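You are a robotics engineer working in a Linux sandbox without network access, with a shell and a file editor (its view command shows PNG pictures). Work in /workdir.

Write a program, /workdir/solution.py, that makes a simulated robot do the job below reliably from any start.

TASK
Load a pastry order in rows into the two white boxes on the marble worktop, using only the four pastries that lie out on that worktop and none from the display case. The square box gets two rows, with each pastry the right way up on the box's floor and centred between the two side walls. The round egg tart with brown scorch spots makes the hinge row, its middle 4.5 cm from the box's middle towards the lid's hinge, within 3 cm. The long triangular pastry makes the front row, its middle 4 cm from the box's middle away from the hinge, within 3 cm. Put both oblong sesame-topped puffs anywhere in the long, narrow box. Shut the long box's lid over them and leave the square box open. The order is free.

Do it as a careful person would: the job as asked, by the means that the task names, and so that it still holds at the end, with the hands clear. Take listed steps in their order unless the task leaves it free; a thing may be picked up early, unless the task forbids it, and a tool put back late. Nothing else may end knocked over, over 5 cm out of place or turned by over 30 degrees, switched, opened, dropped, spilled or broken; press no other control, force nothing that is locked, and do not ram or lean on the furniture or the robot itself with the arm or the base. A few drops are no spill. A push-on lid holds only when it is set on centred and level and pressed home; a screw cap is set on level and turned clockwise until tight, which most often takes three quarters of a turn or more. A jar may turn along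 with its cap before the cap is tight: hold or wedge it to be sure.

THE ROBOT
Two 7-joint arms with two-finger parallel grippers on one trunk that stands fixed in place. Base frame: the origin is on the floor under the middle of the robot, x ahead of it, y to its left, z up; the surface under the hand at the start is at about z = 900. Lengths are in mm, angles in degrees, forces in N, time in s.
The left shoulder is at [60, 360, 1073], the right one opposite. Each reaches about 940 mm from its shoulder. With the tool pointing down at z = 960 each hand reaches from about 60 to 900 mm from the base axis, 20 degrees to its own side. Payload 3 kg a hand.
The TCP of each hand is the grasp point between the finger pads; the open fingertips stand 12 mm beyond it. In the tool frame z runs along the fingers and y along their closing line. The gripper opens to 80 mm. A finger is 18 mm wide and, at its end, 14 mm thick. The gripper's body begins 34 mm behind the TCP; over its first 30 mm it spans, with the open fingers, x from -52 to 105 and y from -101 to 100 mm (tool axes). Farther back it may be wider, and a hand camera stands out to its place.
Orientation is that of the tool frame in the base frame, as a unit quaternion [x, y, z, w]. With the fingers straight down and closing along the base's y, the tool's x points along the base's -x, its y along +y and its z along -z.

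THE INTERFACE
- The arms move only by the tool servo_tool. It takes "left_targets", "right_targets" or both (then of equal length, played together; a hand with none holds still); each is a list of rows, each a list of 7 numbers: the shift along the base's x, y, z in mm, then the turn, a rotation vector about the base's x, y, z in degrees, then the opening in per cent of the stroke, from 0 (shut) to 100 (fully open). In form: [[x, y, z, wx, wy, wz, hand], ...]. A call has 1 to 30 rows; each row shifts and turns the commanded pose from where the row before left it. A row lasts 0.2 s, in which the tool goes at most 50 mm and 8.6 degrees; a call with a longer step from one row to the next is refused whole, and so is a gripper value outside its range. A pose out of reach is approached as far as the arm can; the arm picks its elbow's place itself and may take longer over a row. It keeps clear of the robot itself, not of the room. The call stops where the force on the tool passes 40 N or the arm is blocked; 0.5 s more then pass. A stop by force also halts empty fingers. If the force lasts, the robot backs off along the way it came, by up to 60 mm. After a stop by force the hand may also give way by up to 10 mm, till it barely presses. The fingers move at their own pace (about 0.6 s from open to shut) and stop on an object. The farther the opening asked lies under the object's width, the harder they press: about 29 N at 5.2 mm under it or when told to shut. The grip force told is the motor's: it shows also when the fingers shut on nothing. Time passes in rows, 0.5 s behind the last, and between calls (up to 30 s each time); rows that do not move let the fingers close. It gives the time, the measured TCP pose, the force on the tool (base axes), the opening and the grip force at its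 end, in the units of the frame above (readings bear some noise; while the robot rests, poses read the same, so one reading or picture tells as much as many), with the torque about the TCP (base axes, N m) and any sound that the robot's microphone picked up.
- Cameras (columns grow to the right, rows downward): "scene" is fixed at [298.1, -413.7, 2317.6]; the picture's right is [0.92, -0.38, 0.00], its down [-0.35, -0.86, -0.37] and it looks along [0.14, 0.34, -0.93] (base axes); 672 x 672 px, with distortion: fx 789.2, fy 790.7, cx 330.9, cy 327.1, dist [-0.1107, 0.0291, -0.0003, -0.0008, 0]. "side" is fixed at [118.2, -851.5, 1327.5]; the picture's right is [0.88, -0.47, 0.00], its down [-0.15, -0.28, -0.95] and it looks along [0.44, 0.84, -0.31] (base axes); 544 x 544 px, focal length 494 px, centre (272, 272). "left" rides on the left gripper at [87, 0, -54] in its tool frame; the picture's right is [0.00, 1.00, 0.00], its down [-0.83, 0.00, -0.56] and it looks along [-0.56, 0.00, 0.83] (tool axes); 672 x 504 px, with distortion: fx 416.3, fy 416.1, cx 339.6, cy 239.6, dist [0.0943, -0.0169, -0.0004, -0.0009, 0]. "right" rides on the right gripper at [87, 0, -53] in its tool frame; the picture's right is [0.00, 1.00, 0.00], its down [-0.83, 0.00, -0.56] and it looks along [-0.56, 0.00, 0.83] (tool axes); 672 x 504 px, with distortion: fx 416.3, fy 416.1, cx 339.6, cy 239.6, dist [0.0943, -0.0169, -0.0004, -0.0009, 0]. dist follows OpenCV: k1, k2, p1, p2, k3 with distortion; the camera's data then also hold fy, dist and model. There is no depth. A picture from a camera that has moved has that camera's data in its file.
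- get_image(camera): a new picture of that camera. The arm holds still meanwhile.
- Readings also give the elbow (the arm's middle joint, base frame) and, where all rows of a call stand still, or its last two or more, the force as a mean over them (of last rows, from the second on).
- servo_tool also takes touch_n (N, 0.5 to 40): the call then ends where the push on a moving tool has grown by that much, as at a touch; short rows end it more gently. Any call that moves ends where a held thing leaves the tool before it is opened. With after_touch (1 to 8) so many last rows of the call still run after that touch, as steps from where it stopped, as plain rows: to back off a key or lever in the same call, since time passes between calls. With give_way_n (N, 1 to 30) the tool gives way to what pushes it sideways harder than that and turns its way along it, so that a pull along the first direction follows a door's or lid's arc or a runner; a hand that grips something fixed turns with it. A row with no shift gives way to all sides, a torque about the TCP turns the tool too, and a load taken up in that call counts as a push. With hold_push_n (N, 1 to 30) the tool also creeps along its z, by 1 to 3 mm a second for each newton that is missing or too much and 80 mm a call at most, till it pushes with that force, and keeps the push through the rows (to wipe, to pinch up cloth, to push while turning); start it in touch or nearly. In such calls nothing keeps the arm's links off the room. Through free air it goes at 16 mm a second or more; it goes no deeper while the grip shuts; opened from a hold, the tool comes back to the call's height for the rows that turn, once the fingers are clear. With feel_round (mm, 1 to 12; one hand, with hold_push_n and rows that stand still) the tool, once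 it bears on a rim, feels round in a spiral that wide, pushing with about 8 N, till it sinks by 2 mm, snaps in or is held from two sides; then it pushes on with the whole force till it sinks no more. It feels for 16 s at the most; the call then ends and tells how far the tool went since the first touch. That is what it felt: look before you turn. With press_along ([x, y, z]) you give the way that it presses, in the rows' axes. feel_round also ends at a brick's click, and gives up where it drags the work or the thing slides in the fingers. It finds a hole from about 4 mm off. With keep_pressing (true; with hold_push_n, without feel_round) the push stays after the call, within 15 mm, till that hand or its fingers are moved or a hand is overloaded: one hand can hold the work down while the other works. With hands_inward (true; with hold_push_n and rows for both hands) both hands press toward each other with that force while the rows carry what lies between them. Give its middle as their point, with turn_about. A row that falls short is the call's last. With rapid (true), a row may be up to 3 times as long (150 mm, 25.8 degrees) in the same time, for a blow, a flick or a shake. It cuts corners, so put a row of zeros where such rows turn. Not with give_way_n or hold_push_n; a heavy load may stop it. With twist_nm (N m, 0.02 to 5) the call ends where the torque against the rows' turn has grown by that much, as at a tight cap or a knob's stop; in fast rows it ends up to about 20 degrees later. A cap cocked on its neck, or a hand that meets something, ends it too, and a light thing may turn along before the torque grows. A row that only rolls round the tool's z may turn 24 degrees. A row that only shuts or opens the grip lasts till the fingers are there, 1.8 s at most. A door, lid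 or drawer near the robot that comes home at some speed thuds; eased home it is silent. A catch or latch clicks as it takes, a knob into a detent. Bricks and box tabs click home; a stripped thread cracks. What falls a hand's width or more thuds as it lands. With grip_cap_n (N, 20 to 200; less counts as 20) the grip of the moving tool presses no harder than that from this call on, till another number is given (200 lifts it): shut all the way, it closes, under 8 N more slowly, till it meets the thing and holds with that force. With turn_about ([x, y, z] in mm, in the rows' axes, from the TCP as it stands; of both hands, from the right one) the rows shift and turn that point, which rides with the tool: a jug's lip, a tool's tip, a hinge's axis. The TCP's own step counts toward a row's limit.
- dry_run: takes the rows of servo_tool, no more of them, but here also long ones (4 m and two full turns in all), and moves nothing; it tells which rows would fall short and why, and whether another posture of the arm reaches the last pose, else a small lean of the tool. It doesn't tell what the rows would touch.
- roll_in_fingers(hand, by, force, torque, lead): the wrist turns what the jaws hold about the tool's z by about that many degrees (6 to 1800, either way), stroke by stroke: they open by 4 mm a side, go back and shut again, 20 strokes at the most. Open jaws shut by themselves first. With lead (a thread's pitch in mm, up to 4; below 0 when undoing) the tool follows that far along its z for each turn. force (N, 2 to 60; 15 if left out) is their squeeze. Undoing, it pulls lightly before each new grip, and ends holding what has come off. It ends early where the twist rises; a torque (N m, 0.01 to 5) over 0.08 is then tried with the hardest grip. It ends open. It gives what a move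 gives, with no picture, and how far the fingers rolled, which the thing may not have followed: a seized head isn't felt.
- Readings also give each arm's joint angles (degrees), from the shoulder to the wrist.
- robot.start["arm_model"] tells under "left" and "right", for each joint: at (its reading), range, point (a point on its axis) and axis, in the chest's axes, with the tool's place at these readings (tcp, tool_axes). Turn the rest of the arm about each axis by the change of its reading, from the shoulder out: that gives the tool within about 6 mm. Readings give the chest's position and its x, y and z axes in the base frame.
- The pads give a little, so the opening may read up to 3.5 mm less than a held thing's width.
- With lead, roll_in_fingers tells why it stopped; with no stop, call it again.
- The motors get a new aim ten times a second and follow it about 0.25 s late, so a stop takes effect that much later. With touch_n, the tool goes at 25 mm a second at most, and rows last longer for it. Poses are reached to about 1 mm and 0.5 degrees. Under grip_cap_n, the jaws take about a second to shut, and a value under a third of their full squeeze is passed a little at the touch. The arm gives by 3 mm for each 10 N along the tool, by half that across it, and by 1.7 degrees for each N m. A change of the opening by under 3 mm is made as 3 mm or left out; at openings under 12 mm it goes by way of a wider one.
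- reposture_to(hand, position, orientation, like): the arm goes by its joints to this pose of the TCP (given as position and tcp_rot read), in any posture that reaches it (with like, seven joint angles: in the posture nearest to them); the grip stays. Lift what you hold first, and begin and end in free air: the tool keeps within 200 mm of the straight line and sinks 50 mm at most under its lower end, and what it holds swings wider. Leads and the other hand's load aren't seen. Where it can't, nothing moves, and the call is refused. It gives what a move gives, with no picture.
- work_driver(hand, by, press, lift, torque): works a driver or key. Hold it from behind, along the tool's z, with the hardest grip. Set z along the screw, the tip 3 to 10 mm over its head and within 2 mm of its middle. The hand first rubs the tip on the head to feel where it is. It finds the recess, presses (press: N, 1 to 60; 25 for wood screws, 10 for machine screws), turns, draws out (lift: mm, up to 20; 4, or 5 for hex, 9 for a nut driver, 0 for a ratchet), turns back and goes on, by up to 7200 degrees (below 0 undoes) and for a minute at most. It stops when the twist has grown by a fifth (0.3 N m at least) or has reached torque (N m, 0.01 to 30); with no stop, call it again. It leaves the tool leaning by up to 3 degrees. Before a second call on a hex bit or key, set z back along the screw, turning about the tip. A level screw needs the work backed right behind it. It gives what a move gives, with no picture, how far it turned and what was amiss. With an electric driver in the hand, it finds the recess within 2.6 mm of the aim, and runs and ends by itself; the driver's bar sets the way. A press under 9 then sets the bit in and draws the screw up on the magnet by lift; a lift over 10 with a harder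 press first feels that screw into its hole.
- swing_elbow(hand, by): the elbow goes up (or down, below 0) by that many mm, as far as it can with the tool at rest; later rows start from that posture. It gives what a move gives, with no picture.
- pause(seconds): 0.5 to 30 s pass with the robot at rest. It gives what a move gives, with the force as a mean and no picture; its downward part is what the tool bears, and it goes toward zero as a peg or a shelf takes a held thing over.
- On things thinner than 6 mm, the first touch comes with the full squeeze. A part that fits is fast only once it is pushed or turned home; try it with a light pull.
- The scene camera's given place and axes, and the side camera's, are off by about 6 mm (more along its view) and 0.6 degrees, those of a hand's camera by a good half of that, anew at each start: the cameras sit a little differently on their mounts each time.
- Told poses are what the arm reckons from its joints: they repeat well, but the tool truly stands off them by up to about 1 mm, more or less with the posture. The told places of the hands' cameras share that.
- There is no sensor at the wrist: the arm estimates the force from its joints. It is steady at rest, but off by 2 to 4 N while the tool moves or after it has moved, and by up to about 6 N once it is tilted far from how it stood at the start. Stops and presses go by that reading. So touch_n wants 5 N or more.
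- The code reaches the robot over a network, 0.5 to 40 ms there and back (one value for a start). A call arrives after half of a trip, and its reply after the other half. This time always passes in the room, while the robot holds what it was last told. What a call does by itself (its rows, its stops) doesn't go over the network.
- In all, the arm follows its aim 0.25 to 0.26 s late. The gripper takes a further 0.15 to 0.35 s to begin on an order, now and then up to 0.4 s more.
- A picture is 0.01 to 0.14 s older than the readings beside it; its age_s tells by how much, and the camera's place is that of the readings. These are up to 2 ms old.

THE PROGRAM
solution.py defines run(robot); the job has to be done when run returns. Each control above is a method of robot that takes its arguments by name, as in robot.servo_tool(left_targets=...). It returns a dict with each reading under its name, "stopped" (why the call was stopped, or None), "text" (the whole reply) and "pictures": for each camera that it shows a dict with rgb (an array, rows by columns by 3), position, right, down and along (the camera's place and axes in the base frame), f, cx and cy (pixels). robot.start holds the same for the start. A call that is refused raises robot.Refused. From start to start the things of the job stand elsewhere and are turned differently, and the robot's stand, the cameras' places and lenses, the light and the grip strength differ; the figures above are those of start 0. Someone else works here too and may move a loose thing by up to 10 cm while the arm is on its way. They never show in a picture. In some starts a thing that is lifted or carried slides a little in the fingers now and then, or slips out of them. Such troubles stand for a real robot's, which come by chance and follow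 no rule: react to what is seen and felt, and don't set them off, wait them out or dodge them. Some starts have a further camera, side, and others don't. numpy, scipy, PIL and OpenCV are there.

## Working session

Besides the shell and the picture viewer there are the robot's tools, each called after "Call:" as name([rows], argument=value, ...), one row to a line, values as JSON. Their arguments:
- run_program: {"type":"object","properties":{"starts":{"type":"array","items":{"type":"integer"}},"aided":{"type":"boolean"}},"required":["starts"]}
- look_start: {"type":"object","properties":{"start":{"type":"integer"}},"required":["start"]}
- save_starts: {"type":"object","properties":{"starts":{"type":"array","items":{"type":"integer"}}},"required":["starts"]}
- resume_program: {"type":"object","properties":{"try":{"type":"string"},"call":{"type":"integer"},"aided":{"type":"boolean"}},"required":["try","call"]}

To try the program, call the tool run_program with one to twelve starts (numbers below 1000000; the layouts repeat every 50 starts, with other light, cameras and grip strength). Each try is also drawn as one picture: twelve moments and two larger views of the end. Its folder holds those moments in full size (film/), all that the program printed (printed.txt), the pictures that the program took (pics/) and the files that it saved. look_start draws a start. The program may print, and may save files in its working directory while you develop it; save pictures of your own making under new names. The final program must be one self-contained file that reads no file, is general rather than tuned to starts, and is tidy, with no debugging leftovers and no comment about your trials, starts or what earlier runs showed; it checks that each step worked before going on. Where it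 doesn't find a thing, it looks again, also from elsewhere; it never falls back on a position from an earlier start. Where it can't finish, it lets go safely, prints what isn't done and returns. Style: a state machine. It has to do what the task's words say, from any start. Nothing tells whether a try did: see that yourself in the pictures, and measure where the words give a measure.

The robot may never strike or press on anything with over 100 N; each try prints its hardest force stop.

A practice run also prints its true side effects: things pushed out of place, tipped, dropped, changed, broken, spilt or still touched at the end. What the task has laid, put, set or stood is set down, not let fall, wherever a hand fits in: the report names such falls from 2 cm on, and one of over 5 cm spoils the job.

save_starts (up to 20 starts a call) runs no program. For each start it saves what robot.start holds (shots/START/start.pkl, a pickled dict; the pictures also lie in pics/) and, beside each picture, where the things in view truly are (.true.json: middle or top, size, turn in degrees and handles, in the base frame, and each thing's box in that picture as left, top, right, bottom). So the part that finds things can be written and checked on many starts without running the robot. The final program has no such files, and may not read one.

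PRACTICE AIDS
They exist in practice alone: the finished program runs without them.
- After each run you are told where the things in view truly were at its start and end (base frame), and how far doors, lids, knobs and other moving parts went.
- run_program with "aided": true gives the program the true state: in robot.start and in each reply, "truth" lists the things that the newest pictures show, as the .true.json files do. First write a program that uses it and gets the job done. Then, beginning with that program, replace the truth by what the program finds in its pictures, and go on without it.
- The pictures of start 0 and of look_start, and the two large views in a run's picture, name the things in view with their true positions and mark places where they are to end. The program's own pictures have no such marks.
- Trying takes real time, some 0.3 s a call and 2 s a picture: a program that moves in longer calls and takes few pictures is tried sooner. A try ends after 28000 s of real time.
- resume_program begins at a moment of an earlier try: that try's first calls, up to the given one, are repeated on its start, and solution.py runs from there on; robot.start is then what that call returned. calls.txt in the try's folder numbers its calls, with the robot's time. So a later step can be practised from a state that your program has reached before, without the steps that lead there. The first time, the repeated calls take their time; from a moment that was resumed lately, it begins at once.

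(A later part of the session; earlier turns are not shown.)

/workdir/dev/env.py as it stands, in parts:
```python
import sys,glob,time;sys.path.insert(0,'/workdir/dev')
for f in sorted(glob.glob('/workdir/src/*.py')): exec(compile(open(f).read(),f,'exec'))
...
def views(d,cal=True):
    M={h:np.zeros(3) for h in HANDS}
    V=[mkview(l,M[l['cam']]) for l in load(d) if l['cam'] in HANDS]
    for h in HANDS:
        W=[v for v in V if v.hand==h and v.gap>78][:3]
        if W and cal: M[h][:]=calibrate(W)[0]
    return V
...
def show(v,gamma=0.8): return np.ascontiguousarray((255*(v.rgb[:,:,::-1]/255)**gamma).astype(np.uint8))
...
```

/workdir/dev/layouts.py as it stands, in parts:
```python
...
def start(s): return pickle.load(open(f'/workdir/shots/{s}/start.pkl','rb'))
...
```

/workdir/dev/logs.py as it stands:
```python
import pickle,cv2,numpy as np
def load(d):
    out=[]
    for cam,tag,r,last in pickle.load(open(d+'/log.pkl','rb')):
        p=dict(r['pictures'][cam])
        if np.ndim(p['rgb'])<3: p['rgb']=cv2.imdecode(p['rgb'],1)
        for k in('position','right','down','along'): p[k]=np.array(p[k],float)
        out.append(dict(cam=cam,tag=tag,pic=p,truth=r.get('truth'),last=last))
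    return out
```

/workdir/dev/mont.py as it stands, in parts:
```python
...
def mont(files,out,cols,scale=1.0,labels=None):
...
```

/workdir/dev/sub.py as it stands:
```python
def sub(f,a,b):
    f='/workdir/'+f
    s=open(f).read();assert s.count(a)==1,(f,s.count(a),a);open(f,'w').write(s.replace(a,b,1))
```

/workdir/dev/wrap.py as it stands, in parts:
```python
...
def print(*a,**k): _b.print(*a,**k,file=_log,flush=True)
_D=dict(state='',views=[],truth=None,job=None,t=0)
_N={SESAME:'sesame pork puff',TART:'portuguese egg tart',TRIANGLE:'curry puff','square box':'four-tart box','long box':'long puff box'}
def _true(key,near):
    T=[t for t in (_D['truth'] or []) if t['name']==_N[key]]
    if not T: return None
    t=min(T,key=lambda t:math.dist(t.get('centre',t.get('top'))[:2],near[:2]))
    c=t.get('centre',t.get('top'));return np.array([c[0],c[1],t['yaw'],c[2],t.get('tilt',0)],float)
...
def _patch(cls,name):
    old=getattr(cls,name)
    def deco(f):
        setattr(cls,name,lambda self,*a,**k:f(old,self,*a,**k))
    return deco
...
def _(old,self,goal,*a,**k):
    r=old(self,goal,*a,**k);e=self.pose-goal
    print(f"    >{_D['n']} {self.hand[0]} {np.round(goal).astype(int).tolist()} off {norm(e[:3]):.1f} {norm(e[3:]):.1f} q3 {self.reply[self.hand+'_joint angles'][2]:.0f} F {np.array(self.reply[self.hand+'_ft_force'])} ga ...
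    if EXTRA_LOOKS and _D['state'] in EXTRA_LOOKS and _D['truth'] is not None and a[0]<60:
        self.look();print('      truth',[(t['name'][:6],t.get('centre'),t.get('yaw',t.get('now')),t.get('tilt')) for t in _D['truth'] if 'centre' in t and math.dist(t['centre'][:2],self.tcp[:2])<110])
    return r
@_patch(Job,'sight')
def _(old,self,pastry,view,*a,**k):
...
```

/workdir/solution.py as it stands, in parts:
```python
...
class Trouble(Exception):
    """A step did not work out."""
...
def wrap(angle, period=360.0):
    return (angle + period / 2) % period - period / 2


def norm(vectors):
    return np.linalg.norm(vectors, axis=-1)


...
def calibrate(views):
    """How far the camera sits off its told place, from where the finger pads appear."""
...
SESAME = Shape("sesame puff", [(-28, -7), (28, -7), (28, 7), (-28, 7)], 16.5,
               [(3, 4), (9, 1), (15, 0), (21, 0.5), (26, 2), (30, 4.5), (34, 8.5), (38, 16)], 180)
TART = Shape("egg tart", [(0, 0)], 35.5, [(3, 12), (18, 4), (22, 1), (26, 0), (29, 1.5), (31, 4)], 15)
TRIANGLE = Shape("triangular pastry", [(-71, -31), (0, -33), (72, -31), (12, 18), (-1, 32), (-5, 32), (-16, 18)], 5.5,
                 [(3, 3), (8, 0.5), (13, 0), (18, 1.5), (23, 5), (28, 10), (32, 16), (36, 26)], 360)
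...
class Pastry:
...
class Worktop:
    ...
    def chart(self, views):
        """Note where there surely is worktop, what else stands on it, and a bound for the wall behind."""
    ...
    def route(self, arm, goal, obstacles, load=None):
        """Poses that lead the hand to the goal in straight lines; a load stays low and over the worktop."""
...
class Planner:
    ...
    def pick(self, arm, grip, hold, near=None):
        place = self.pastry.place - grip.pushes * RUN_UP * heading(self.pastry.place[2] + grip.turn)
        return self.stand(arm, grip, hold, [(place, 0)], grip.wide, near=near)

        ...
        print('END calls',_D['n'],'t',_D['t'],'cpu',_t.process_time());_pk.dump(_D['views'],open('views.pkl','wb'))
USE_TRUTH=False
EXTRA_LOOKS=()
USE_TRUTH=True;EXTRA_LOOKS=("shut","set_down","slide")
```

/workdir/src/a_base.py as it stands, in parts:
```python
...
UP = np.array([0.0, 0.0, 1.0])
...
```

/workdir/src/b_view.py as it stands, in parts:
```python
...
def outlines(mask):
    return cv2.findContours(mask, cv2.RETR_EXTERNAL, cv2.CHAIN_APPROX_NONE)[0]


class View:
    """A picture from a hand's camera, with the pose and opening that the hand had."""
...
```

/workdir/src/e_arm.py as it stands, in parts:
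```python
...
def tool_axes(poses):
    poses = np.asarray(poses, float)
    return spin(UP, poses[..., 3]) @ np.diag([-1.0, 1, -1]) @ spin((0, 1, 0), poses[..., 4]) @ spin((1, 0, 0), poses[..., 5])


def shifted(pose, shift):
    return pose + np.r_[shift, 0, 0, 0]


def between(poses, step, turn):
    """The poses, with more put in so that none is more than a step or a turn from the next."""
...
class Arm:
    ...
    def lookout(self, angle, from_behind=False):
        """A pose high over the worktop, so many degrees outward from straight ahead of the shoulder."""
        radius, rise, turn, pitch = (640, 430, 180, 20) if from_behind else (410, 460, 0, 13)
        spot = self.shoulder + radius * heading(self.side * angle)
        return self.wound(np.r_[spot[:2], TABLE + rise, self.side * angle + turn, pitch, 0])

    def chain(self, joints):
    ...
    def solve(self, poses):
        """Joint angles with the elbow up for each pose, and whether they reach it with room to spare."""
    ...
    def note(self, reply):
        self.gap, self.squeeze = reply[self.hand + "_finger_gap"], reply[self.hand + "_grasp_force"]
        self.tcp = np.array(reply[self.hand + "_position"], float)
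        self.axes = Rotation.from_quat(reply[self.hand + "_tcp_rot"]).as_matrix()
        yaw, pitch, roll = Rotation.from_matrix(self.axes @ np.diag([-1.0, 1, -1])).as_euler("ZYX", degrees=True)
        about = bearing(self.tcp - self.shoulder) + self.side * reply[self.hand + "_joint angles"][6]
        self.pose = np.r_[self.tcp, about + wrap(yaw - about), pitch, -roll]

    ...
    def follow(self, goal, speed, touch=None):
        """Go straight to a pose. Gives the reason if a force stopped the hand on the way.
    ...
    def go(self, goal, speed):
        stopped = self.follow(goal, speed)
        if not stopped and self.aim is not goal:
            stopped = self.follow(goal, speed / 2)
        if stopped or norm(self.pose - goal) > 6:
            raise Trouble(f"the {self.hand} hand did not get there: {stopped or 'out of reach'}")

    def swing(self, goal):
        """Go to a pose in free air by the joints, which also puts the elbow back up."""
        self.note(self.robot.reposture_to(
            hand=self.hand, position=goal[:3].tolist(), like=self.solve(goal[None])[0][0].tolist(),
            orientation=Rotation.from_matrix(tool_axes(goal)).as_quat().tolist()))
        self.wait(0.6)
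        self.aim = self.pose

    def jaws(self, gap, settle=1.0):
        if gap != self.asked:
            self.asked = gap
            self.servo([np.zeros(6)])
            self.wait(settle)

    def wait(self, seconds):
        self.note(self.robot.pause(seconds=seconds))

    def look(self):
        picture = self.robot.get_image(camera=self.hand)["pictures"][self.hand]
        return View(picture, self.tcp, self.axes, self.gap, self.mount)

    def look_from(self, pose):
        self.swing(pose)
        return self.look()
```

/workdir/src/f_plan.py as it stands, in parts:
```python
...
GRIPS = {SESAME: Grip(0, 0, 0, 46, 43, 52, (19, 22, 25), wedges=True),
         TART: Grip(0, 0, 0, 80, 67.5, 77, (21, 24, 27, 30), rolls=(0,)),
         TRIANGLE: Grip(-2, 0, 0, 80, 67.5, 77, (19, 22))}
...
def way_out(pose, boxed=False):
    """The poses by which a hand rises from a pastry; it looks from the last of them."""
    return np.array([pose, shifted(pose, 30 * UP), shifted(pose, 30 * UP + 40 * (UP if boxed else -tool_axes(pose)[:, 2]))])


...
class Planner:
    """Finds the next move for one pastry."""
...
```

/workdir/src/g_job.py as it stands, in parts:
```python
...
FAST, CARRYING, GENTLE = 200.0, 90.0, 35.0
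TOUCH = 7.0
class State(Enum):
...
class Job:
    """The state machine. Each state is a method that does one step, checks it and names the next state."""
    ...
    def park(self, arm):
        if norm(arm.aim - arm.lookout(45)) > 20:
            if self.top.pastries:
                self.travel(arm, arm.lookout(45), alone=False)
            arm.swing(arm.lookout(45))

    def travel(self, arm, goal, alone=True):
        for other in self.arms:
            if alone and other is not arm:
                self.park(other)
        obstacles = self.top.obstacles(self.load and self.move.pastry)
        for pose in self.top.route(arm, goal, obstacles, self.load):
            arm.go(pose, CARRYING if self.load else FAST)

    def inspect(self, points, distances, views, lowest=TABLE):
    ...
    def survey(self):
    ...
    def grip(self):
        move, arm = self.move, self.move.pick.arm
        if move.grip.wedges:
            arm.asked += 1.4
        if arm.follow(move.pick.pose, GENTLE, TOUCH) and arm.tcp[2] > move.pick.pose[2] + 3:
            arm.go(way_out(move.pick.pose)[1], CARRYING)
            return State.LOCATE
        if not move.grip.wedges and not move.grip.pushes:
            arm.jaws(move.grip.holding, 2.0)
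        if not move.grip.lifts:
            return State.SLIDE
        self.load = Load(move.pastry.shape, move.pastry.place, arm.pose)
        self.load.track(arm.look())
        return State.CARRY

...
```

```bash
cd /workdir && cat dev/x8.py; cut -c1-170 runs/010_start0/out.txt | head -50; grep -A2 GRIP runs/014_start22/out.txt | head -12; head -12 runs/014_start11/calls.txt;  ls runs/014_start11/pics | head -20 | tr '\n' ' '; wc -l runs/014_start11/calls.txt
```

```text
def run(robot):
    x=X(robot)
    h,name,c,yaw='right','sesame',(474,-285,0),93
    c=np.array(c,float);R=ori(yaw)
    repos(x,h,c+Z*1180,R)
    x.go(h,c+Z*1010,R);c,y=find(x,h,name,c)
    x.go(h,c+Z*965,R);c,y=find(x,h,name,c)
    x.go(h,c+Z*965,R);c,y=find(x,h,name,c)
    for mode,g,off in (('w',43,0),('w',42,12),('w',41,12),('w',40,12),('c',44,0),('c',43.5,0),('c',43.5,6)):
        print('=====',mode,g,off)
        R=ori(y+180);p=c+Z*920+R[:,0]*off
        x.grip(h,60);x.go(h,p+Z*40,R);x.go(h,p,R,step=10);x.grip(h,48)
        if mode=='w':
            x.go(h,p+Z*30,R,step=10);x.grip(h,g);x.grip(h,g+1.4)
            x.go(h,p+Z*14,R,step=3);print('   ',x.last[h+'_finger_gap'],x.last[h+'_grasp_force'],x.last[h+'_ft_force'])
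            x.go(h,p-Z*2,R,step=3);print('   ',x.last[h+'_finger_gap'],x.last[h+'_grasp_force'],x.last[h+'_ft_force']);find(x,h,name,c)
        else:
            x.grip(h,g);r=robot.pause(seconds=2);print('    ',r[h+'_finger_gap'],r[h+'_grasp_force'])
        x.go(h,p+Z*17,R,step=5);find(x,h,name,c)
        for k in range(2): x.go(h,p+Z*17+[50,80,0],R,step=48);x.go(h,p+Z*17,R,step=48)
        r=robot.pause(seconds=15);print('    up',r[h+'_finger_gap'],r[h+'_grasp_force']);find(x,h,name,c)
        x.go(h,p,R,step=5)
        x.grip(h,60);c,y=find(x,h,name,c,True)
    x.save()
right repos [ 474. -285. 1180.] like [ 10.3 -25.3  -0.  128.4   0.   76.8 -82.7] 0.0 got [11.3, -25.1, -0.9, 128.3, -0.3, 76.9, -82.6] err [-0.1  0.1  0.2] [-0.1  0.1  0.
right go [ 474. -285. 1010.] err [-0.1  0.  -0.1] [0.  0.  0.1] F [-0.2, 0.9, 0.6] q [11.7, -17.2, -1.4, 147.0, -0.5, 50.3, -82.4] t 4.6
   T sesame pork puff [474.0, -285.0, 919.0] -87.0 0 [900.0, 938.0] [88.0, 48.0, 38.0]
right go [ 474. -285.  965.] err [0.2 0.2 0.7] [ 0.1  0.1 -0.4] F [0.4, -0.3, 0.5] q [11.7, -12.4, -1.4, 149.8, -0.4, 42.7, -81.9] t 5.5
   T sesame pork puff [474.0, -285.0, 919.0] -87.0 0 [900.0, 938.0] [88.0, 48.0, 38.0]
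right go [ 474. -285.  965.] err [ 0.3  0.  -0.5] [-0.   0.2  0.1] F [0.4, -0.1, 0.4] q [11.7, -12.3, -1.5, 149.8, -0.5, 42.5, -82.4] t 6.2
   T sesame pork puff [474.0, -285.0, 919.0] -87.0 0 [900.0, 938.0] [88.0, 48.0, 38.0]
===== w 43 0
right grip 60 gap 60.2 force 0.1 F [0.4, -0.1, 0.4]
right go [ 474. -285.  960.] err [-0.5  0.4  0. ] [-0.2 -0.3  0.1] F [0.0, -0.1, 0.4] q [11.7, -12.0, -1.3, 150.5, -0.9, 41.2, -82.0] t 7.9
right go [ 474. -285.  920.] err [-0.2 -0.1  0.5] [-0.   0.2 -0. ] F [0.4, -1.1, 1.4] q [11.7, -6.4, -1.6, 151.7, -0.3, 34.8, -82.5] t 9.4
right grip 48 gap 48.0 force 0.2 F [0.3, -1.2, 1.3]
right go [ 474. -285.  950.] err [ 0.  -0.4 -0.7] [-0.   0.2 -0. ] F [0.6, 0.0, -0.7] q [11.7, -10.5, -1.5, 150.7, -0.4, 40.0, -82.5] t 11.4
right grip 43 gap 42.9 force 0.1 F [1.0, 0.2, -0.8]
right grip 44.4 gap 42.9 force 0.1 F [1.0, 0.2, -0.7]
right go [ 474. -285.  934.] err [0.5 0.4 0.9] [ 0.  0. -0.] F [0.1, 0.5, 3.1] q [11.8, -8.5, -1.5, 151.2, -0.4, 37.3, -82.5] t 14.7
    43.2 0.8 [0.1, 0.5, 3.1]
right go [ 474. -285.  918.] err [-0.1 -0.5  0.2] [-0.1  0.1 -0. ] F [0.9, 1.1, 5.0] q [11.8, -6.1, -1.6, 151.8, -0.4, 34.4, -82.5] t 16.4
    43.8 1.5 [0.9, 1.1, 5.0]
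   T sesame pork puff [474.0, -285.0, 919.0] -89.0 0 [900.0, 938.0] [88.0, 48.0, 38.0]
right go [ 474. -285.  937.] err [-0.5  0.1 -1.6] [-0.1  0.1 -0. ] F [0.1, 0.7, -1.2] q [11.8, -8.7, -1.5, 151.3, -0.4, 37.4, -82.4] t 17.8
   T sesame pork puff [474.0, -285.0, 937.0] -89.0 0 [918.0, 956.0] [88.0, 48.0, 38.0]
right go [ 524. -205.  937.] err [ 0.  -0.3  0.2] [-0.4 -0.1  0.1] F [0.1, 0.1, -0.8] q [15.5, 1.7, 3.0, 138.5, -0.7, 39.8, -74.0] t 18.7
right go [ 474. -285.  937.] err [-0.1  0.6  0.7] [ 0.5 -0.3 -0.4] F [-0.2, 1.3, -0.9] q [11.6, -9.1, -1.4, 151.5, 0.4, 37.2, -82.8] t 19.6
right go [ 524. -205.  937.] err [ 0.   0.6 -1.1] [-0.1  0.1  0.1] F [-0.4, 0.1, -0.3] q [15.2, 1.9, 3.3, 138.4, -0.3, 39.9, -74.4] t 20.7
right go [ 474. -285.  937.] err [ 0.  -0.8  0.4] [0.  0.  0.1] F [1.5, 0.7, -0.1] q [11.1, -8.9, -1.0, 151.3, -0.2, 37.7, -82.8] t 21.6
    up 43.5 1.0
   T sesame pork puff [475.0, -286.0, 939.0] -89.0 0 [920.0, 958.0] [88.0, 48.0, 38.0]
right go [ 474. -285.  920.] err [ 0.7 -0.4  0.4] [-0.2  0.2  0.1] F [1.9, -0.1, -0.1] q [11.2, -6.3, -1.0, 151.5, -0.4, 35.0, -82.6] t 38.4
right grip 60 gap 60.5 force 0.0 F [1.9, -0.3, 0.4]
===== w 42 12
right grip 60 gap 60.5 force 0.2 F [1.8, -0.2, 0.5]
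right go [ 473. -298.  960.] err [-0.9  0.1  0.5] [ 0.2 -0.1  0.2] F [-0.2, -0.1, -0.2] q [10.2, -12.6, -1.7, 150.9, -0.3, 41.6, -81.4] t 41.3
right go [ 473. -298.  920.] err [-0.4  0.  -0.5] [ 0.1  0.1 -0.3] F [0.6, 0.5, 1.7] q [10.2, -6.8, -1.8, 152.4, -0.1, 34.5, -81.1] t 42.8
right grip 48 gap 48.3 force 0.0 F [0.8, 0.5, 1.8]
right go [ 473. -298.  950.] err [ 0.5 -0.3 -0.2] [-0.2  0.2  0.2] F [1.8, 1.3, -0.4] q [10.1, -10.9, -1.6, 151.0, -0.9, 40.1, -80.9] t 45.3
right grip 42 gap 42.2 force 0.0 F [1.5, 0.9, -0.4]
right grip 43.4 gap 42.2 force 0.0 F [1.5, 0.9, -0.4]
right go [ 473. -298.  934.] err [0.4 0.3 1.4] [-0.1 -0.2  0.2] F [2.3, 0.2, 3.3] q [10.2, -9.1, -1.7, 152.0, -0.7, 36.8, -81.0] t 48.6
    42.6 0.2 [2.3, 0.2, 3.3]
right go [ 473. -298.  918.] err [-0.5 -0.2 -0.2] [ 0.2 -0.2 -0.2] F [0.5, 0.6, 3.4] q [10.3, -6.7, -1.8, 152.7, -0.1, 33.8, -81.3] t 50.3
    43.2 2.4 [0.5, 0.6, 3.4]
   T sesame pork puff [472.0, -285.0, 919.0] -92.0 0 [900.0, 939.0] [88.0, 48.0, 38.0]
right go [ 473. -298.  937.] err [-0.1 -0.7 -1.2] [-0.3  0.2 -0.3] F [0.7, 0.5, -0.1] q [10.1, -9.2, -1.6, 151.8, -0.9, 37.5, -80.5] t 51.6
   T sesame pork puff [473.0, -283.0, 932.0] -89.0 24 [895.0, 970.0] [88.0, 48.0, 38.0]
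right go [ 523. -218.  937.] err [-0.2 -1.3 -0.1] [ 0.2 -0.   0.2] F [-1.2, 1.0, -0.6] q [14.0, 1.0, 2.9, 139.6, 0.1, 39.4, -73.4] t 53.3
right go [ 473. -298.  937.] err [ 0.6  1.1 -0.1] [ 0.2 -0.   0.2] F [0.1, -0.6, 0.9] q [10.0, -9.2, -1.3, 151.7, -0.2, 37.5, -81.4] t 55.0
right go [ 523. -218.  937.] err [-0.7  0.7  0.3] [-0.1  0.2  0.2] F [1.0, 0.0, 0.4] q [13.9, 1.0, 3.3, 139.4, -0.1, 39.8, -72.9] t 55.9
right go [ 473. -298.  937.] err [ 0.4 -0.6  0.4] [-0.  -0.6 -0.3] F [0.6, 0.7, 0.2] q [9.7, -9.6, -1.3, 152.2, -0.5, 36.9, -80.9] t 56.8
    up 42.6 0.6
GRIP call 81 t=155
    STOP stopped in row 4 (right hand): the force on the tool changed
    >82 r [508, -115, 922, 29, -13, 5] off 16.6 0.5 q3 98 F [-0.7 -0.3  0.3] gap 43.1 sq 0.4
--
GRIP call 94 t=177
    STOP stopped in row 4 (right hand): the force on the tool changed
    >95 r [508, -117, 922, 29, -13, 5] off 16.8 0.5 q3 98 F [-0.5 -0.3 -0.5] gap 43.1 sq 0.0
--
GRIP call 107 t=198
    STOP stopped in row 3 (right hand): the force on the tool changed
    >108 r [509, -118, 922, 29, -13, 5] off 19.1 0.2 q3 96 F [ 0.5 -0.7 -1.4] gap 43.1 sq 0.0
--
1 2.5 s reposture_to
2 3.6 s pause
3 6.2 s reposture_to
4 7.3 s pause
5 10.2 s reposture_to
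6 11.4 s pause
7 11.4 s get_image
8 13.1 s reposture_to
9 14.2 s pause
10 14.3 s get_image
11 16.0 s reposture_to
12 17.1 s pause
000_left.json 000_left.png 000_right.json 000_right.png 000_scene.json 000_scene.png 000_side.json 000_side.png 009_left.json 009_left.png 012_left.json 012_left.png 016_left.json 016_left.png 019_left.json 019_left.png 023_left.json 023_left.png 029_right.json 029_right.png 271 runs/014_start11/calls.txt
```

```bash
cd /workdir && cat > /tmp/p.py <<'E'
import sys;sys.path.insert(0,'/workdir/dev');from sub import sub
sub('src/e_arm.py','''    def swing(self, goal):
        """Go to a pose in free air by the joints, which also puts the elbow back up."""
        self.note(self.robot.reposture_to(
            hand=self.hand, position=goal[:3].tolist(), like=self.solve(goal[None])[0][0].tolist(),
            orientation=Rotation.from_matrix(tool_axes(goal)).as_quat().tolist()))
        self.wait(0.6)
        self.aim = self.pose
''','''    def swing(self, *poses):
        """Go through poses in free air by the joints, which keeps the elbow up."""
        for pose, joints in zip(poses, self.solve(np.array(poses))[0]):
            self.note(self.robot.reposture_to(hand=self.hand, position=pose[:3].tolist(), like=joints.tolist(),
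                                              orientation=Rotation.from_matrix(tool_axes(pose)).as_quat().tolist()))
            self.aim = self.pose
            if norm(self.pose - pose) > 15:
                raise Trouble(f"the {self.hand} arm was held up")
        self.wait(0.6)
        self.aim = self.pose
''')
sub('src/g_job.py','''        for pose in self.top.route(arm, goal, obstacles, self.load):
            arm.go(pose, CARRYING if self.load else FAST)
''','''        way = [arm.aim, *self.top.route(arm, goal, obstacles, self.load)]
        arm.swing(*between(way, 130, 60)[1:])
''')
sub('src/g_job.py','''                self.travel(arm, arm.lookout(45), alone=False)
            arm.swing''','''                self.travel(arm, arm.lookout(45), alone=False)
            else:
                arm.swing''')
sub('src/g_job.py','''        if arm.follow(move.pick.pose, GENTLE, TOUCH) and''','''        if arm.follow(move.pick.pose, *((10, 12) if move.grip.wedges else (GENTLE, TOUCH))) and''')
sub('dev/wrap.py','''q3 {self.reply[self.hand+'_joint angles'][2]:.0f}''','''el {norm(self.chain(self.solve(self.pose[None])[0])[2][0,3]-self.reply[self.hand+'_elbow']):.0f}''')
sub('dev/wrap.py','''@_patch(Job,'sight')''','''@_patch(Arm,'swing')
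def _(old,self,*poses):
    t=_D['t'];old(self,*poses);e=self.pose-poses[-1]
    if _D['state'] not in('survey','measure'): print(f"    ~{_D['n']} {self.hand[0]} {np.round(poses[-1]).astype(int).tolist()} n {len(poses)} top {max(p[2] for p in poses):.0f} off {norm(e[:3]):.1f} {norm(e[3:]):.1f} {_D['t']-t:.0f}s gap {self.gap} sq {self.squeeze}")
@_patch(Job,'survey')
def _(old,self):
    if not QUICK: return old(self)
    T=self.robot.start['truth'];_D['truth']=T
    for b in self.top.boxes: b.place=_true(b.name,[0,0])[:3];self.box_views[b]=[]
    for arm in self.arms:
        arm.mount[:]=calibrate([arm.look_from(arm.lookout(a)) for a in(15,45)])[0]
    self.top.pastries=[Pastry(k,np.array([*t['centre'][:2],t['yaw']],float)) for k in(SESAME,TART,TRIANGLE) for t in T if t['name']==_N[k]]
    self.top.chart([]);return State.CHOOSE
@_patch(Job,'sight')''')
E
python /tmp/p.py; sed -i 's/USE_TRUTH=False/QUICK=USE_TRUTH=False/' dev/mk
dev/mk 'QUICK=USE_TRUTH=True;EXTRA_LOOKS=("shut","set_down","slide")
@_patch(Arm,"follow")
def _(old,self,goal,speed,touch=None):
    if speed==10 and _D.setdefault("w",0)==0:
        _D["w"]=1
        for p in between([self.aim,goal],3,3)[1:-1]: old(self,p,speed,touch)
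    return old(self,goal,speed,touch)'
```

```text
built
```

Call:
run_program(starts=[11,22], aided=true)

```text
start 11: the program ran to its end; ended at 391 s after 313 calls; force stops 0; side effects: pork puff was dropped, not set down; sesame pork puff was let fall 8 cm into its place; picture: runs/015_start11/film.png
truly, at the start (base frame, mm): portuguese egg tart middle [657.0, 243.0, 915.0], turned 12.0 degrees; four-tart box top [568.0, 18.0, 901.0], turned -97.0 degrees; curry puff middle [465.0, 323.0, 918.0], turned -97.0 degrees; sesame pork puff middle [410.0, -244.0, 919.0], turned 119.0 degrees; long puff box top [559.0, -384.0, 901.0], turned -97.0 degrees; sesame pork puff middle [352.0, -399.0, 919.0], turned 176.0 degrees; long puff box lid middle [616.0, -391.0, 1008.0], turned to 98.0 degrees (shut 0.0, open 115.0); four-tart box lid middle [698.0, 2.0, 1038.0], turned to 115.0 degrees (shut 0.0, open 115.0); four-tart box middle [568.0, 18.0, 925.0], turned -97.0 degrees; long puff box middle [559.0, -384.0, 926.0], turned -97.0 degrees; tongs middle [487.0, -603.0, 915.0], turned -7.0 degrees
truly, at the end (base frame, mm): portuguese egg tart middle [657.0, 243.0, 915.0], turned 12.0 degrees; four-tart box top [568.0, 18.0, 901.0], turned -97.0 degrees; curry puff middle [465.0, 323.0, 918.0], turned -97.0 degrees; sesame pork puff middle [551.0, -421.0, 923.0], turned -7.0 degrees; long puff box top [557.0, -384.0, 901.0], turned -97.0 degrees; sesame pork puff middle [388.0, -329.0, 923.0], turned -110.0 degrees; long puff box lid middle [614.0, -392.0, 1008.0], turned to 98.0 degrees (shut 0.0, open 115.0); long puff box middle [557.0, -384.0, 926.0], turned -97.0 degrees; tongs middle [487.0, -603.0, 915.0], turned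 -7.0 degrees; four-tart box middle [568.0, 18.0, 925.0], turned -97.0 degrees
truly, parts that move: long puff box lid turns from 0 (shut) to 115 (open) degrees: 98 at the start, 98 to 98 on the way, 98 at the end; four-tart box lid turns from 0 (shut) to 115 (open) degrees: 115 at the start, 115 to 115 on the way, 115 at the end

start 22: the program ran to its end; ended at 441 s after 303 calls; force stops 0; side effects: pork puff broken; pork puff was dropped, not set down; pork puff was dropped, not set down; sesame pork puff was let fall 9 cm into its place; sesame pork puff was let fall 10 cm into its place; picture: runs/015_start22/film.png
truly, at the start (base frame, mm): portuguese egg tart middle [618.0, 450.0, 915.0], turned 24.0 degrees; four-tart box top [560.0, 87.0, 901.0], turned 13.0 degrees; curry puff middle [417.0, 488.0, 918.0], turned -86.0 degrees; sesame pork puff middle [508.0, -115.0, 919.0], turned 29.0 degrees; long puff box top [620.0, -288.0, 901.0], turned -86.0 degrees; sesame pork puff middle [471.0, -216.0, 919.0], turned 12.0 degrees; long puff box lid middle [677.0, -283.0, 1008.0], turned to 98.0 degrees (shut 0.0, open 115.0); four-tart box lid middle [530.0, 215.0, 1038.0], turned to 115.0 degrees (shut 0.0, open 115.0); long puff box middle [620.0, -288.0, 926.0], turned -86.0 degrees; four-tart box middle [560.0, 87.0, 925.0], turned 13.0 degrees; tongs middle [591.0, -516.0, 915.0], turned 4.0 degrees
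truly, at the end (base frame, mm): portuguese egg tart middle [618.0, 450.0, 915.0], turned 24.0 degrees; four-tart box top [560.0, 87.0, 901.0], turned 13.0 degrees; curry puff middle [417.0, 488.0, 918.0], turned -86.0 degrees; sesame pork puff middle [502.0, -138.0, 917.0], turned 118.0 degrees; long puff box top [620.0, -288.0, 901.0], turned -86.0 degrees; sesame pork puff middle [401.0, -228.0, 923.0], turned 39.0 degrees; long puff box lid middle [677.0, -283.0, 1008.0], turned to 98.0 degrees (shut 0.0, open 115.0); long puff box middle [620.0, -288.0, 926.0], turned -86.0 degrees; tongs middle [591.0, -516.0, 915.0], turned 4.0 degrees; four-tart box middle [560.0, 87.0, 925.0], turned 13.0 degrees
truly, parts that move: long puff box lid turns from 0 (shut) to 115 (open) degrees: 98 at the start, 98 to 98 on the way, 98 at the end; four-tart box lid turns from 0 (shut) to 115 (open) degrees: 115 at the start, 115 to 115 on the way, 115 at the end
```

```bash
cd /workdir && sed -n 16,66p runs/015_start11/out.txt | cut -c1-200; echo; grep -A14 ^GRIP runs/015_start22/out.txt | head -48 | cut -c1-160
```

```text
    >29 r [410, -244, 937, 119, -13, 5] off 1.3 0.2 el 1 F [0.  0.9 2.7] gap 43.3 sq 2.0
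    >30 r [410, -244, 934, 119, -13, 5] off 0.9 0.3 el 2 F [0.  0.3 1.8] gap 43.3 sq 0.2
    >31 r [410, -244, 931, 119, -13, 5] off 1.1 0.3 el 2 F [-0.3  0.   2.5] gap 43.7 sq 3.0
    >32 r [410, -244, 928, 119, -13, 5] off 0.7 0.3 el 1 F [-0.2  0.4  2.1] gap 43.7 sq 1.9
    >33 r [410, -244, 925, 119, -13, 5] off 1.2 0.2 el 2 F [ 0.6 -0.1  2.5] gap 43.7 sq 2.4
    >34 r [410, -244, 922, 119, -13, 5] off 0.6 0.2 el 2 F [0.6 0.7 2. ] gap 43.7 sq 1.8
  track #35 True 0.26 z 917 tilt 0 err [-2.1  2.8  1. ] z 919 tilt 0
CARRY call 35 t=43
    >36 r [410, -244, 952, 119, -13, 5] off 0.5 0.2 el 2 F [ 0.  -0.1 -3.1] gap 43.7 sq 1.7
  track #37 True 0.27 z 946 tilt 0 err [-2.4  2.8  1. ] z 949 tilt 0
    >38 r [411, -254, 991, 119, -13, 5] off 0.3 0.3 el 4 F [ 1.4  0.4 -3.3] gap 43.7 sq 2.0
  track #39 True 0.26 z 985 tilt 0 err [-3.2  4.2  0.2] z 987 tilt 0
    ~43 r [554, -421, 992, -7, -13, 5] n 3 top 992 off 0.5 0.2 7s gap 43.7 sq 1.4
SET_DOWN call 43 t=52
  track #44 True 0.26 z 987 tilt 4 err [ 5.2  0.4 -0.7] z 989 tilt 0
    >45 r [549, -420, 992, -5, -13, 5] off 0.8 0.3 el 1 F [ 0.  -0.3 -0.3] gap 43.7 sq 2.0
      truth [('sesame', [550.0, -421.0, 989.0], -6.0, 0), ('long p', [616.0, -391.0, 1008.0], 98.0, None), ('long p', [559.0, -384.0, 926.0], -97.0, 0)]
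    >47 r [549, -420, 925, -5, -13, 5] off 0.4 0.4 el 0 F [0.1 1.  0.9] gap 43.7 sq 2.4
      truth [('sesame', [551.0, -421.0, 924.0], -6.0, 3), ('long p', [614.0, -392.0, 1008.0], 98.0, None), ('long p', [557.0, -384.0, 926.0], -97.0, 0)]
RELEASE call 48 t=56
    >51 r [549, -420, 955, -5, -13, 5] off 1.0 0.4 el 1 F [-0.3  0.1 -1.6] gap 51.7 sq 0.1
    >52 r [549, -420, 995, -5, -13, 5] off 0.4 0.4 el 1 F [-0.3  0.2 -1. ] gap 51.7 sq 0.0
  sight #53 ses False 0.09 [ 554.5 -420.7   -7. ] err [3.5 0.3 0. ] z 923 tilt 0
CHOOSE call 53 t=61
  move sesame puff boxed right (25, -13, 0) cost 0.7 10.3 [ 352. -399.  176.] -> [ 563.5 -347.3   -7. ] cpu 4
APPROACH call 53 t=61
    ~58 r [361, -400, 994, 176, -13, 0] n 4 top 995 off 0.3 0.2 12s gap 51.7 sq 0.1
  sight #61 ses True 0.91 [ 353.5 -398.1  176.5] err [1.5 0.9 0.5] z 919 tilt 0
    >62 r [352, -399, 955, 176, -13, 0] off 0.8 0.3 el 5 F [1.2 1.3 1.2] gap 42.6 sq 0.1
  sight #63 ses True 1.05 [ 352.6 -398.3  175.6] err [ 0.6  0.7 -0.4] z 919 tilt 0
    >64 r [352, -399, 955, 176, -13, 0] off 0.6 0.3 el 5 F [1.2 1.  1.1] gap 42.6 sq 0.0
GRIP call 64 t=78
    >65 r [352, -399, 925, 176, -13, 0] off 0.5 0.2 el 4 F [1.1 0.3 0.8] gap 54.3 sq 0.0
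  track #66 True 0.44 z 919 tilt 7 err [-4.4  0.3  1.2] z 919 tilt 0
CARRY call 66 t=82
    >67 r [352, -399, 955, 176, -13, 0] off 0.7 0.3 el 7 F [ 0.5  0.1 -1.2] gap 44.5 sq 0.7
  track #68 False 0.20 z 948 tilt 7 err [-1.4  0.5  2.2] z 939 tilt 42
LOCATE call 68 t=83
    ~70 r [368, -399, 1035, 180, 5, 0] n 1 top 1035 off 0.8 0.2 3s gap 44.5 sq 0.8
  sight #73 ses True 0.71 [ 389.5 -328.2  251.2] err [0.5 0.8 1.2] z 923 tilt 93
CHOOSE call 73 t=89
  move sesame puff boxed right (22, -13, -5) cost 0.7 10.1 [ 389. -329.  250.] -> [ 563.9 -344.3   -7. ] cpu 3
APPROACH call 73 t=89
    ~77 r [389, -339, 991, 70, -13, -5] n 3 top 1020 off 0.2 0.1 9s gap 80.2 sq 0.0
  sight #80 ses False 0.02 [ 389. -329.  250.] err [0. 0. 0.] z 923 tilt 93
    >81 r [389, -329, 952, 70, -13, -5] off 0.5 0.1 el 2 F [ 1.1 -0.3  0.2] gap 42.9 sq 0.1
  sight #82 ses True 0.59 [ 393.8 -318.5  251.6] err [ 4.8 10.5  1.6] z 923 tilt 93
    >83 r [389, -329, 952, 70, -13, -5] off 0.6 0.1 el 2 F [ 1.3 -0.2  0. ] gap 42.9 sq 0.1
GRIP call 83 t=103
    >84 r [389, -329, 922, 70, -13, -5] off 0.5 0.0 el 3 F [0.4 1.3 0.4] gap 42.9 sq 0.1
  track #85 False 0.03 z 919 tilt 0 err [0. 0. 0.] z 923 tilt 93

GRIP call 25 t=35
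    >26 r [508, -115, 949, 29, -13, 5] off 0.8 0.2 el 1 F [ 0.1  1.6 -1.8] gap 43.1 sq 0.2
    >27 r [508, -115, 946, 29, -13, 5] off 0.7 0.2 el 1 F [-0.4  1.8 -1.4] gap 43.1 sq 0.1
    >28 r [508, -115, 943, 29, -13, 5] off 0.9 0.3 el 1 F [-1.4  1.6 -1.2] gap 43.1 sq 0.3
    >29 r [508, -115, 940, 29, -13, 5] off 0.9 0.4 el 1 F [-1.1  0.8 -1.2] gap 43.1 sq 0.1
    >30 r [508, -115, 937, 29, -13, 5] off 1.9 0.4 el 1 F [-0.8  1.1  1.1] gap 43.4 sq 1.1
    >31 r [508, -115, 934, 29, -13, 5] off 1.1 0.3 el 2 F [-0.9  1.   0.3] gap 43.4 sq 1.3
    >32 r [508, -115, 931, 29, -13, 5] off 1.3 0.3 el 1 F [-0.8  0.9  0.7] gap 43.4 sq 1.5
    >33 r [508, -115, 928, 29, -13, 5] off 1.6 0.3 el 1 F [-0.5  0.8  1. ] gap 43.4 sq 2.0
    >34 r [508, -115, 925, 29, -13, 5] off 1.3 0.3 el 2 F [-0.3  0.6  1.5] gap 43.7 sq 1.9
    >35 r [508, -115, 922, 29, -13, 5] off 1.3 0.3 el 2 F [0.4 0.9 1.7] gap 43.7 sq 2.5
  track #36 False 0.18 z 919 tilt 0 err [-1.  0.  0.] z 919 tilt 0
CARRY call 36 t=44
    >37 r [508, -115, 952, 29, -13, 5] off 1.3 0.4 el 1 F [-0.1  0.1 -3.2] gap 43.4 sq 1.7
  track #38 False 0.19 z 948 tilt 0 err [-1.7  0.3  1. ] z 949 tilt 0
--
GRIP call 52 t=70
    STOP stopped in row 11 (right hand): the force on the tool change
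    >53 r [493, -132, 922, 118, -13, 5] off 12.2 0.4 el 1 F [-1.4 -0.8 -0.7] gap 44.8 sq 0.0
    >54 r [493, -132, 952, 118, -13, 5] off 0.6 0.4 el 1 F [-0.5 -0.4 -1.6] gap 44.8 sq 0.0
LOCATE call 54 t=73
    ~56 r [501, -145, 1035, 120, 5, 0] n 1 top 1035 off 0.5 0.2 3s gap 44.8 sq 0.1
  sight #59 ses True 0.54 [ 494.1 -125.9  117.9] err [-1.9  3.1  0.9] z 918 tilt 170
CHOOSE call 59 t=78
  move sesame puff boxed right (22, -13, 5) cost 0.7 9.4 [ 496. -129.  117.] -> [ 622.6 -324.9    4. ] cpu 8
APPROACH call 59 t=78
    ~61 r [497, -139, 991, 117, -13, 5] n 1 top 991 off 0.3 0.1 10s gap 79.8 sq 0.1
  sight #64 ses True 0.42 [ 492.3 -125.9  122.2] err [-3.7  3.1  5.2] z 918 tilt 170
    >65 r [496, -129, 952, 117, -13, 5] off 0.5 0.2 el 0 F [ 0.2  0.6 -2. ] gap 42.6 sq 0.0
  sight #66 ses True 0.50 [ 497.3 -121.1  111.4] err [ 1.3  7.9 -5.6] z 918 tilt 170
    >67 r [496, -129, 952, 117, -13, 5] off 0.4 0.1 el 0 F [ 0.1  0.4 -2.2] gap 42.6 sq 0.0
GRIP call 67 t=94
    STOP stopped in row 11 (right hand): the force on the tool change
    >68 r [496, -129, 922, 117, -13, 5] off 16.6 0.2 el 1 F [ 0.8  1.4 -1.9] gap 43.1 sq 1.6
    >69 r [496, -129, 952, 117, -13, 5] off 0.7 0.2 el 0 F [ 0.4 -0.2 -2.3] gap 42.8 sq 0.7
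LOCATE call 69 t=97
    ~71 r [504, -142, 1035, 120, 5, 0] n 1 top 1035 off 0.7 0.1 3s gap 42.6 sq 0.0
  sight #74 ses True 0.67 [ 497.8 -132.7  118.1] err [-4.2  5.3  0.1] z 917 tilt 171
CHOOSE call 74 t=102
  move sesame puff boxed right (22, -13, 5) cost 0.7 9.4 [ 471. -216.   12.] -> [ 622.6 -324.9    4. ] cpu 7
APPROACH call 74 t=102
    ~78 r [462, -214, 991, 12, -13, 5] n 3 top 1020 off 0.7 0.1 14s gap 79.8 sq 0.1
  sight #81 ses True 0.90 [ 469.6 -215.5   11.6] err [-1.4  0.5  0.6] z 919 tilt 0
    >82 r [471, -216, 952, 11, -13, 5] off 0.6 0.2 el 1 F [-0.4  0.5 -2.6] gap 42.6 sq 0.0
  sight #83 ses True 0.83 [ 470.7 -215.8    9.4] err [-0.3  0.2 -1.6] z 919 tilt 0
    >84 r [471, -216, 952, 11, -13, 5] off 0.5 0.1 el 1 F [-0.6  0.7 -2.7] gap 42.6 sq 0.0
GRIP call 84 t=121
    STOP stopped in row 11 (right hand): the force on the tool change
```

```bash
cd /workdir && cat >> dev/env.py <<'E'
import pickle
def runviews(d):
    """views of a run with the dev wrapper, by call number"""
    d=d if '/' in d else '/workdir/runs/'+d
    L=pickle.load(open(d+'/views.pkl','rb'));F=sorted((f for f in glob.glob(d+'/pics/*.png') if '/000_' not in f),key=lambda f:int(f.split('/')[-1].split('_')[0]))
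    out={}
    if len(F)!=len(L): print('pics',len(F),'views',len(L))
    for l,f in zip(L,F):
        out[l['n']]=Lazy(l,f)
    return out
class Lazy:
    def __init__(s,l,f): s.l=l;s.f=f;s.tag=l['tag'];s.truth=l['truth'];s.tcp=l['tcp'];s.n=l['n']
    def __call__(s):
        l=s.l;v=View(dict(l['pic'],rgb=np.ascontiguousarray(cv2.imread(s.f)[:,:,::-1])),l['tcp'],l['axes'],l['gap'],l['mount']);v.truth=l['truth'];v.tag=l['tag'];v.hand=l['hand'];v.n=l['n'];return v
def overlay(v):
    im=show(v);cv2.drawContours(im,outlines(v.baked),-1,(0,255,0),1);cv2.drawContours(im,cv2.findContours(v.free,cv2.RETR_LIST,1)[0],-1,(255,0,0),1);return im
E
cat > dev/see.py <<'E'
exec(open('/workdir/dev/env.py').read())
ims=[];lab=[]
for a in sys.argv[1:]:
    if 'start' in a: V=runviews(a);continue
    ims.append(overlay(V[int(a)]()));lab.append(a)
mont(ims,'/tmp/m.png',3 if len(ims)!=4 and len(ims)<7 else 4,0.7 if len(ims)<7 and len(ims)!=4 else 0.55,lab)
E
export OMP_NUM_THREADS=1 OPENBLAS_NUM_THREADS=1; python dev/see.py 015_start11 35 44 53 63 68 015_start22 38
```

```text
(no output)
```

View /tmp/m.png

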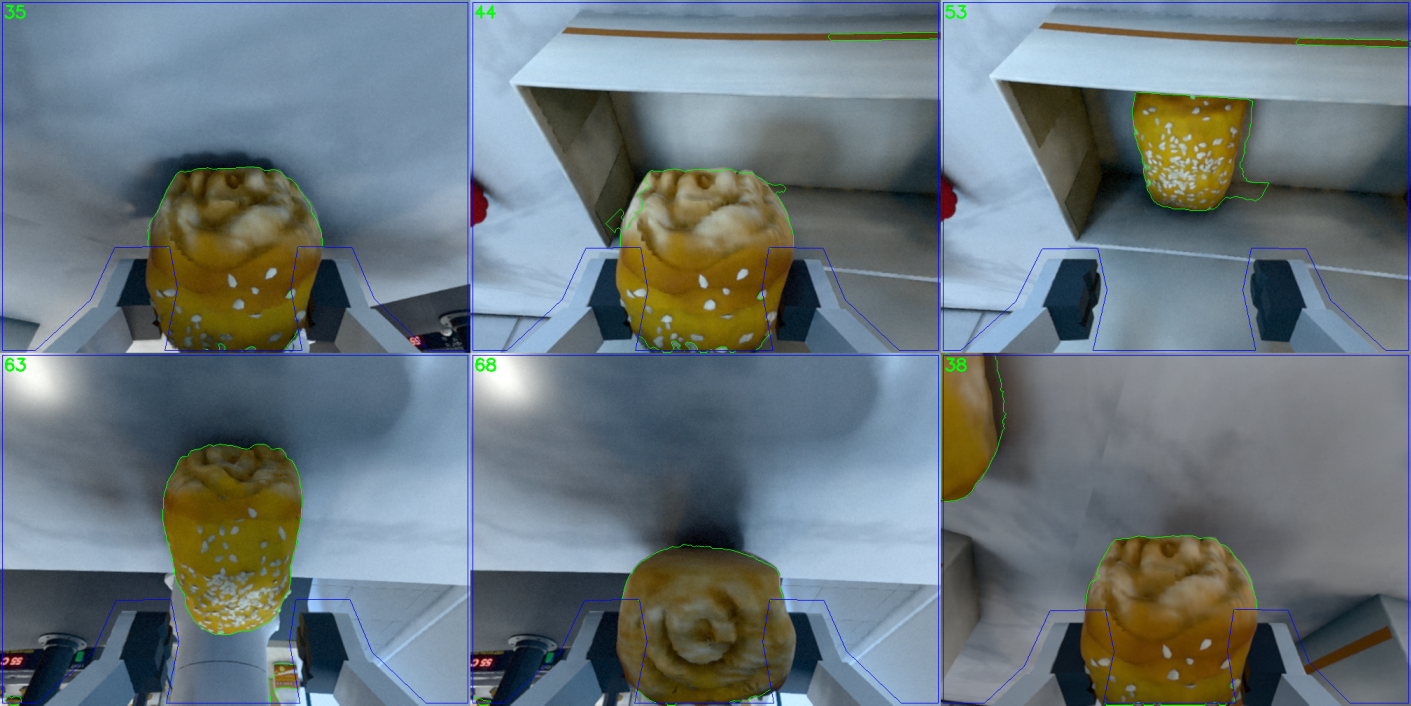

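```bash
cd /workdir && cat > dev/g1.py <<'E'
QUICK=True
import random
def _run(robot):
    job=Job(robot);job.survey();top=job.top;random.seed(robot.start['left_position'][0])
    global print
    loud=print;print=lambda *a,**k:None
    def T(arm,p):
        arm.look();t=_true(p.shape,p.place);return t
    for p in [p for p in top.pastries if p.shape is SESAME]:
        arm=job.arms[1];g=GRIPS[SESAME];first=True
        modes=[(gap,z,extra,speed) for gap in(44.2,43.2) for z in(22,25) for extra,speed in((0,4),(1.2,4),(0,2))];random.shuffle(modes)
        for gap,z,extra,speed in modes:
            hold=(z,-13,0)
            if first:
                pose=Planner(top,job.arms,p).pick(arm,g,hold).pose;turn=pose[3]-p.place[2]
                job.travel(arm,way_out(pose)[2]);arm.wait(2)
            for _ in range(1+first):
                t=T(arm,p);p.place=np.r_[t[:2],p.place[2]+wrap(t[2]-p.place[2],180)];pose=g.pose(p.place,turn,hold);arm.go(np.r_[pose[:2],955,pose[3:]],60)
            first=False
            if t[4]>20: loud('tipped');break
            arm.jaws(gap);g0=arm.gap;arm.asked+=extra
            arm.go(np.r_[pose[:2],944,pose[3:]],30)
            st=arm.follow(pose,speed,12);R=[(arm.gap,arm.squeeze)];fz=arm.reply['right_ft_force'][2]
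            for _ in range(3): arm.wait(0.5);R.append((arm.gap,arm.squeeze))
            arm.follow(shifted(pose,16*UP),30)
            for d in(50,-50): arm.follow(arm.aim+[0,0,0,d/2,0,0],150)
            S=[]
            for _ in range(3): arm.wait(5);S.append(arm.squeeze)
            t=T(arm,p)
            loud(f"{[round(v) for v in p.place]} gap {gap} z{z} +{extra} v{speed} | g0 {g0} {'STOP' if st else ''} Fz {fz} gaps {[r[0] for r in R]} sq {np.mean([r[1] for r in R[1:]]):.1f} up {np.mean(S):.1f} z {t[3]:.0f} tilt {t[4]:.0f} d {t[:2]-p.place[:2]}")
            arm.follow(shifted(pose,1*UP),30);arm.jaws(54);arm.go(np.r_[pose[:2],955,pose[3:]],60)
        arm.go(way_out(pose)[2],90)
E
dev/mk "$(cat dev/g1.py)"
```

```text
built
```

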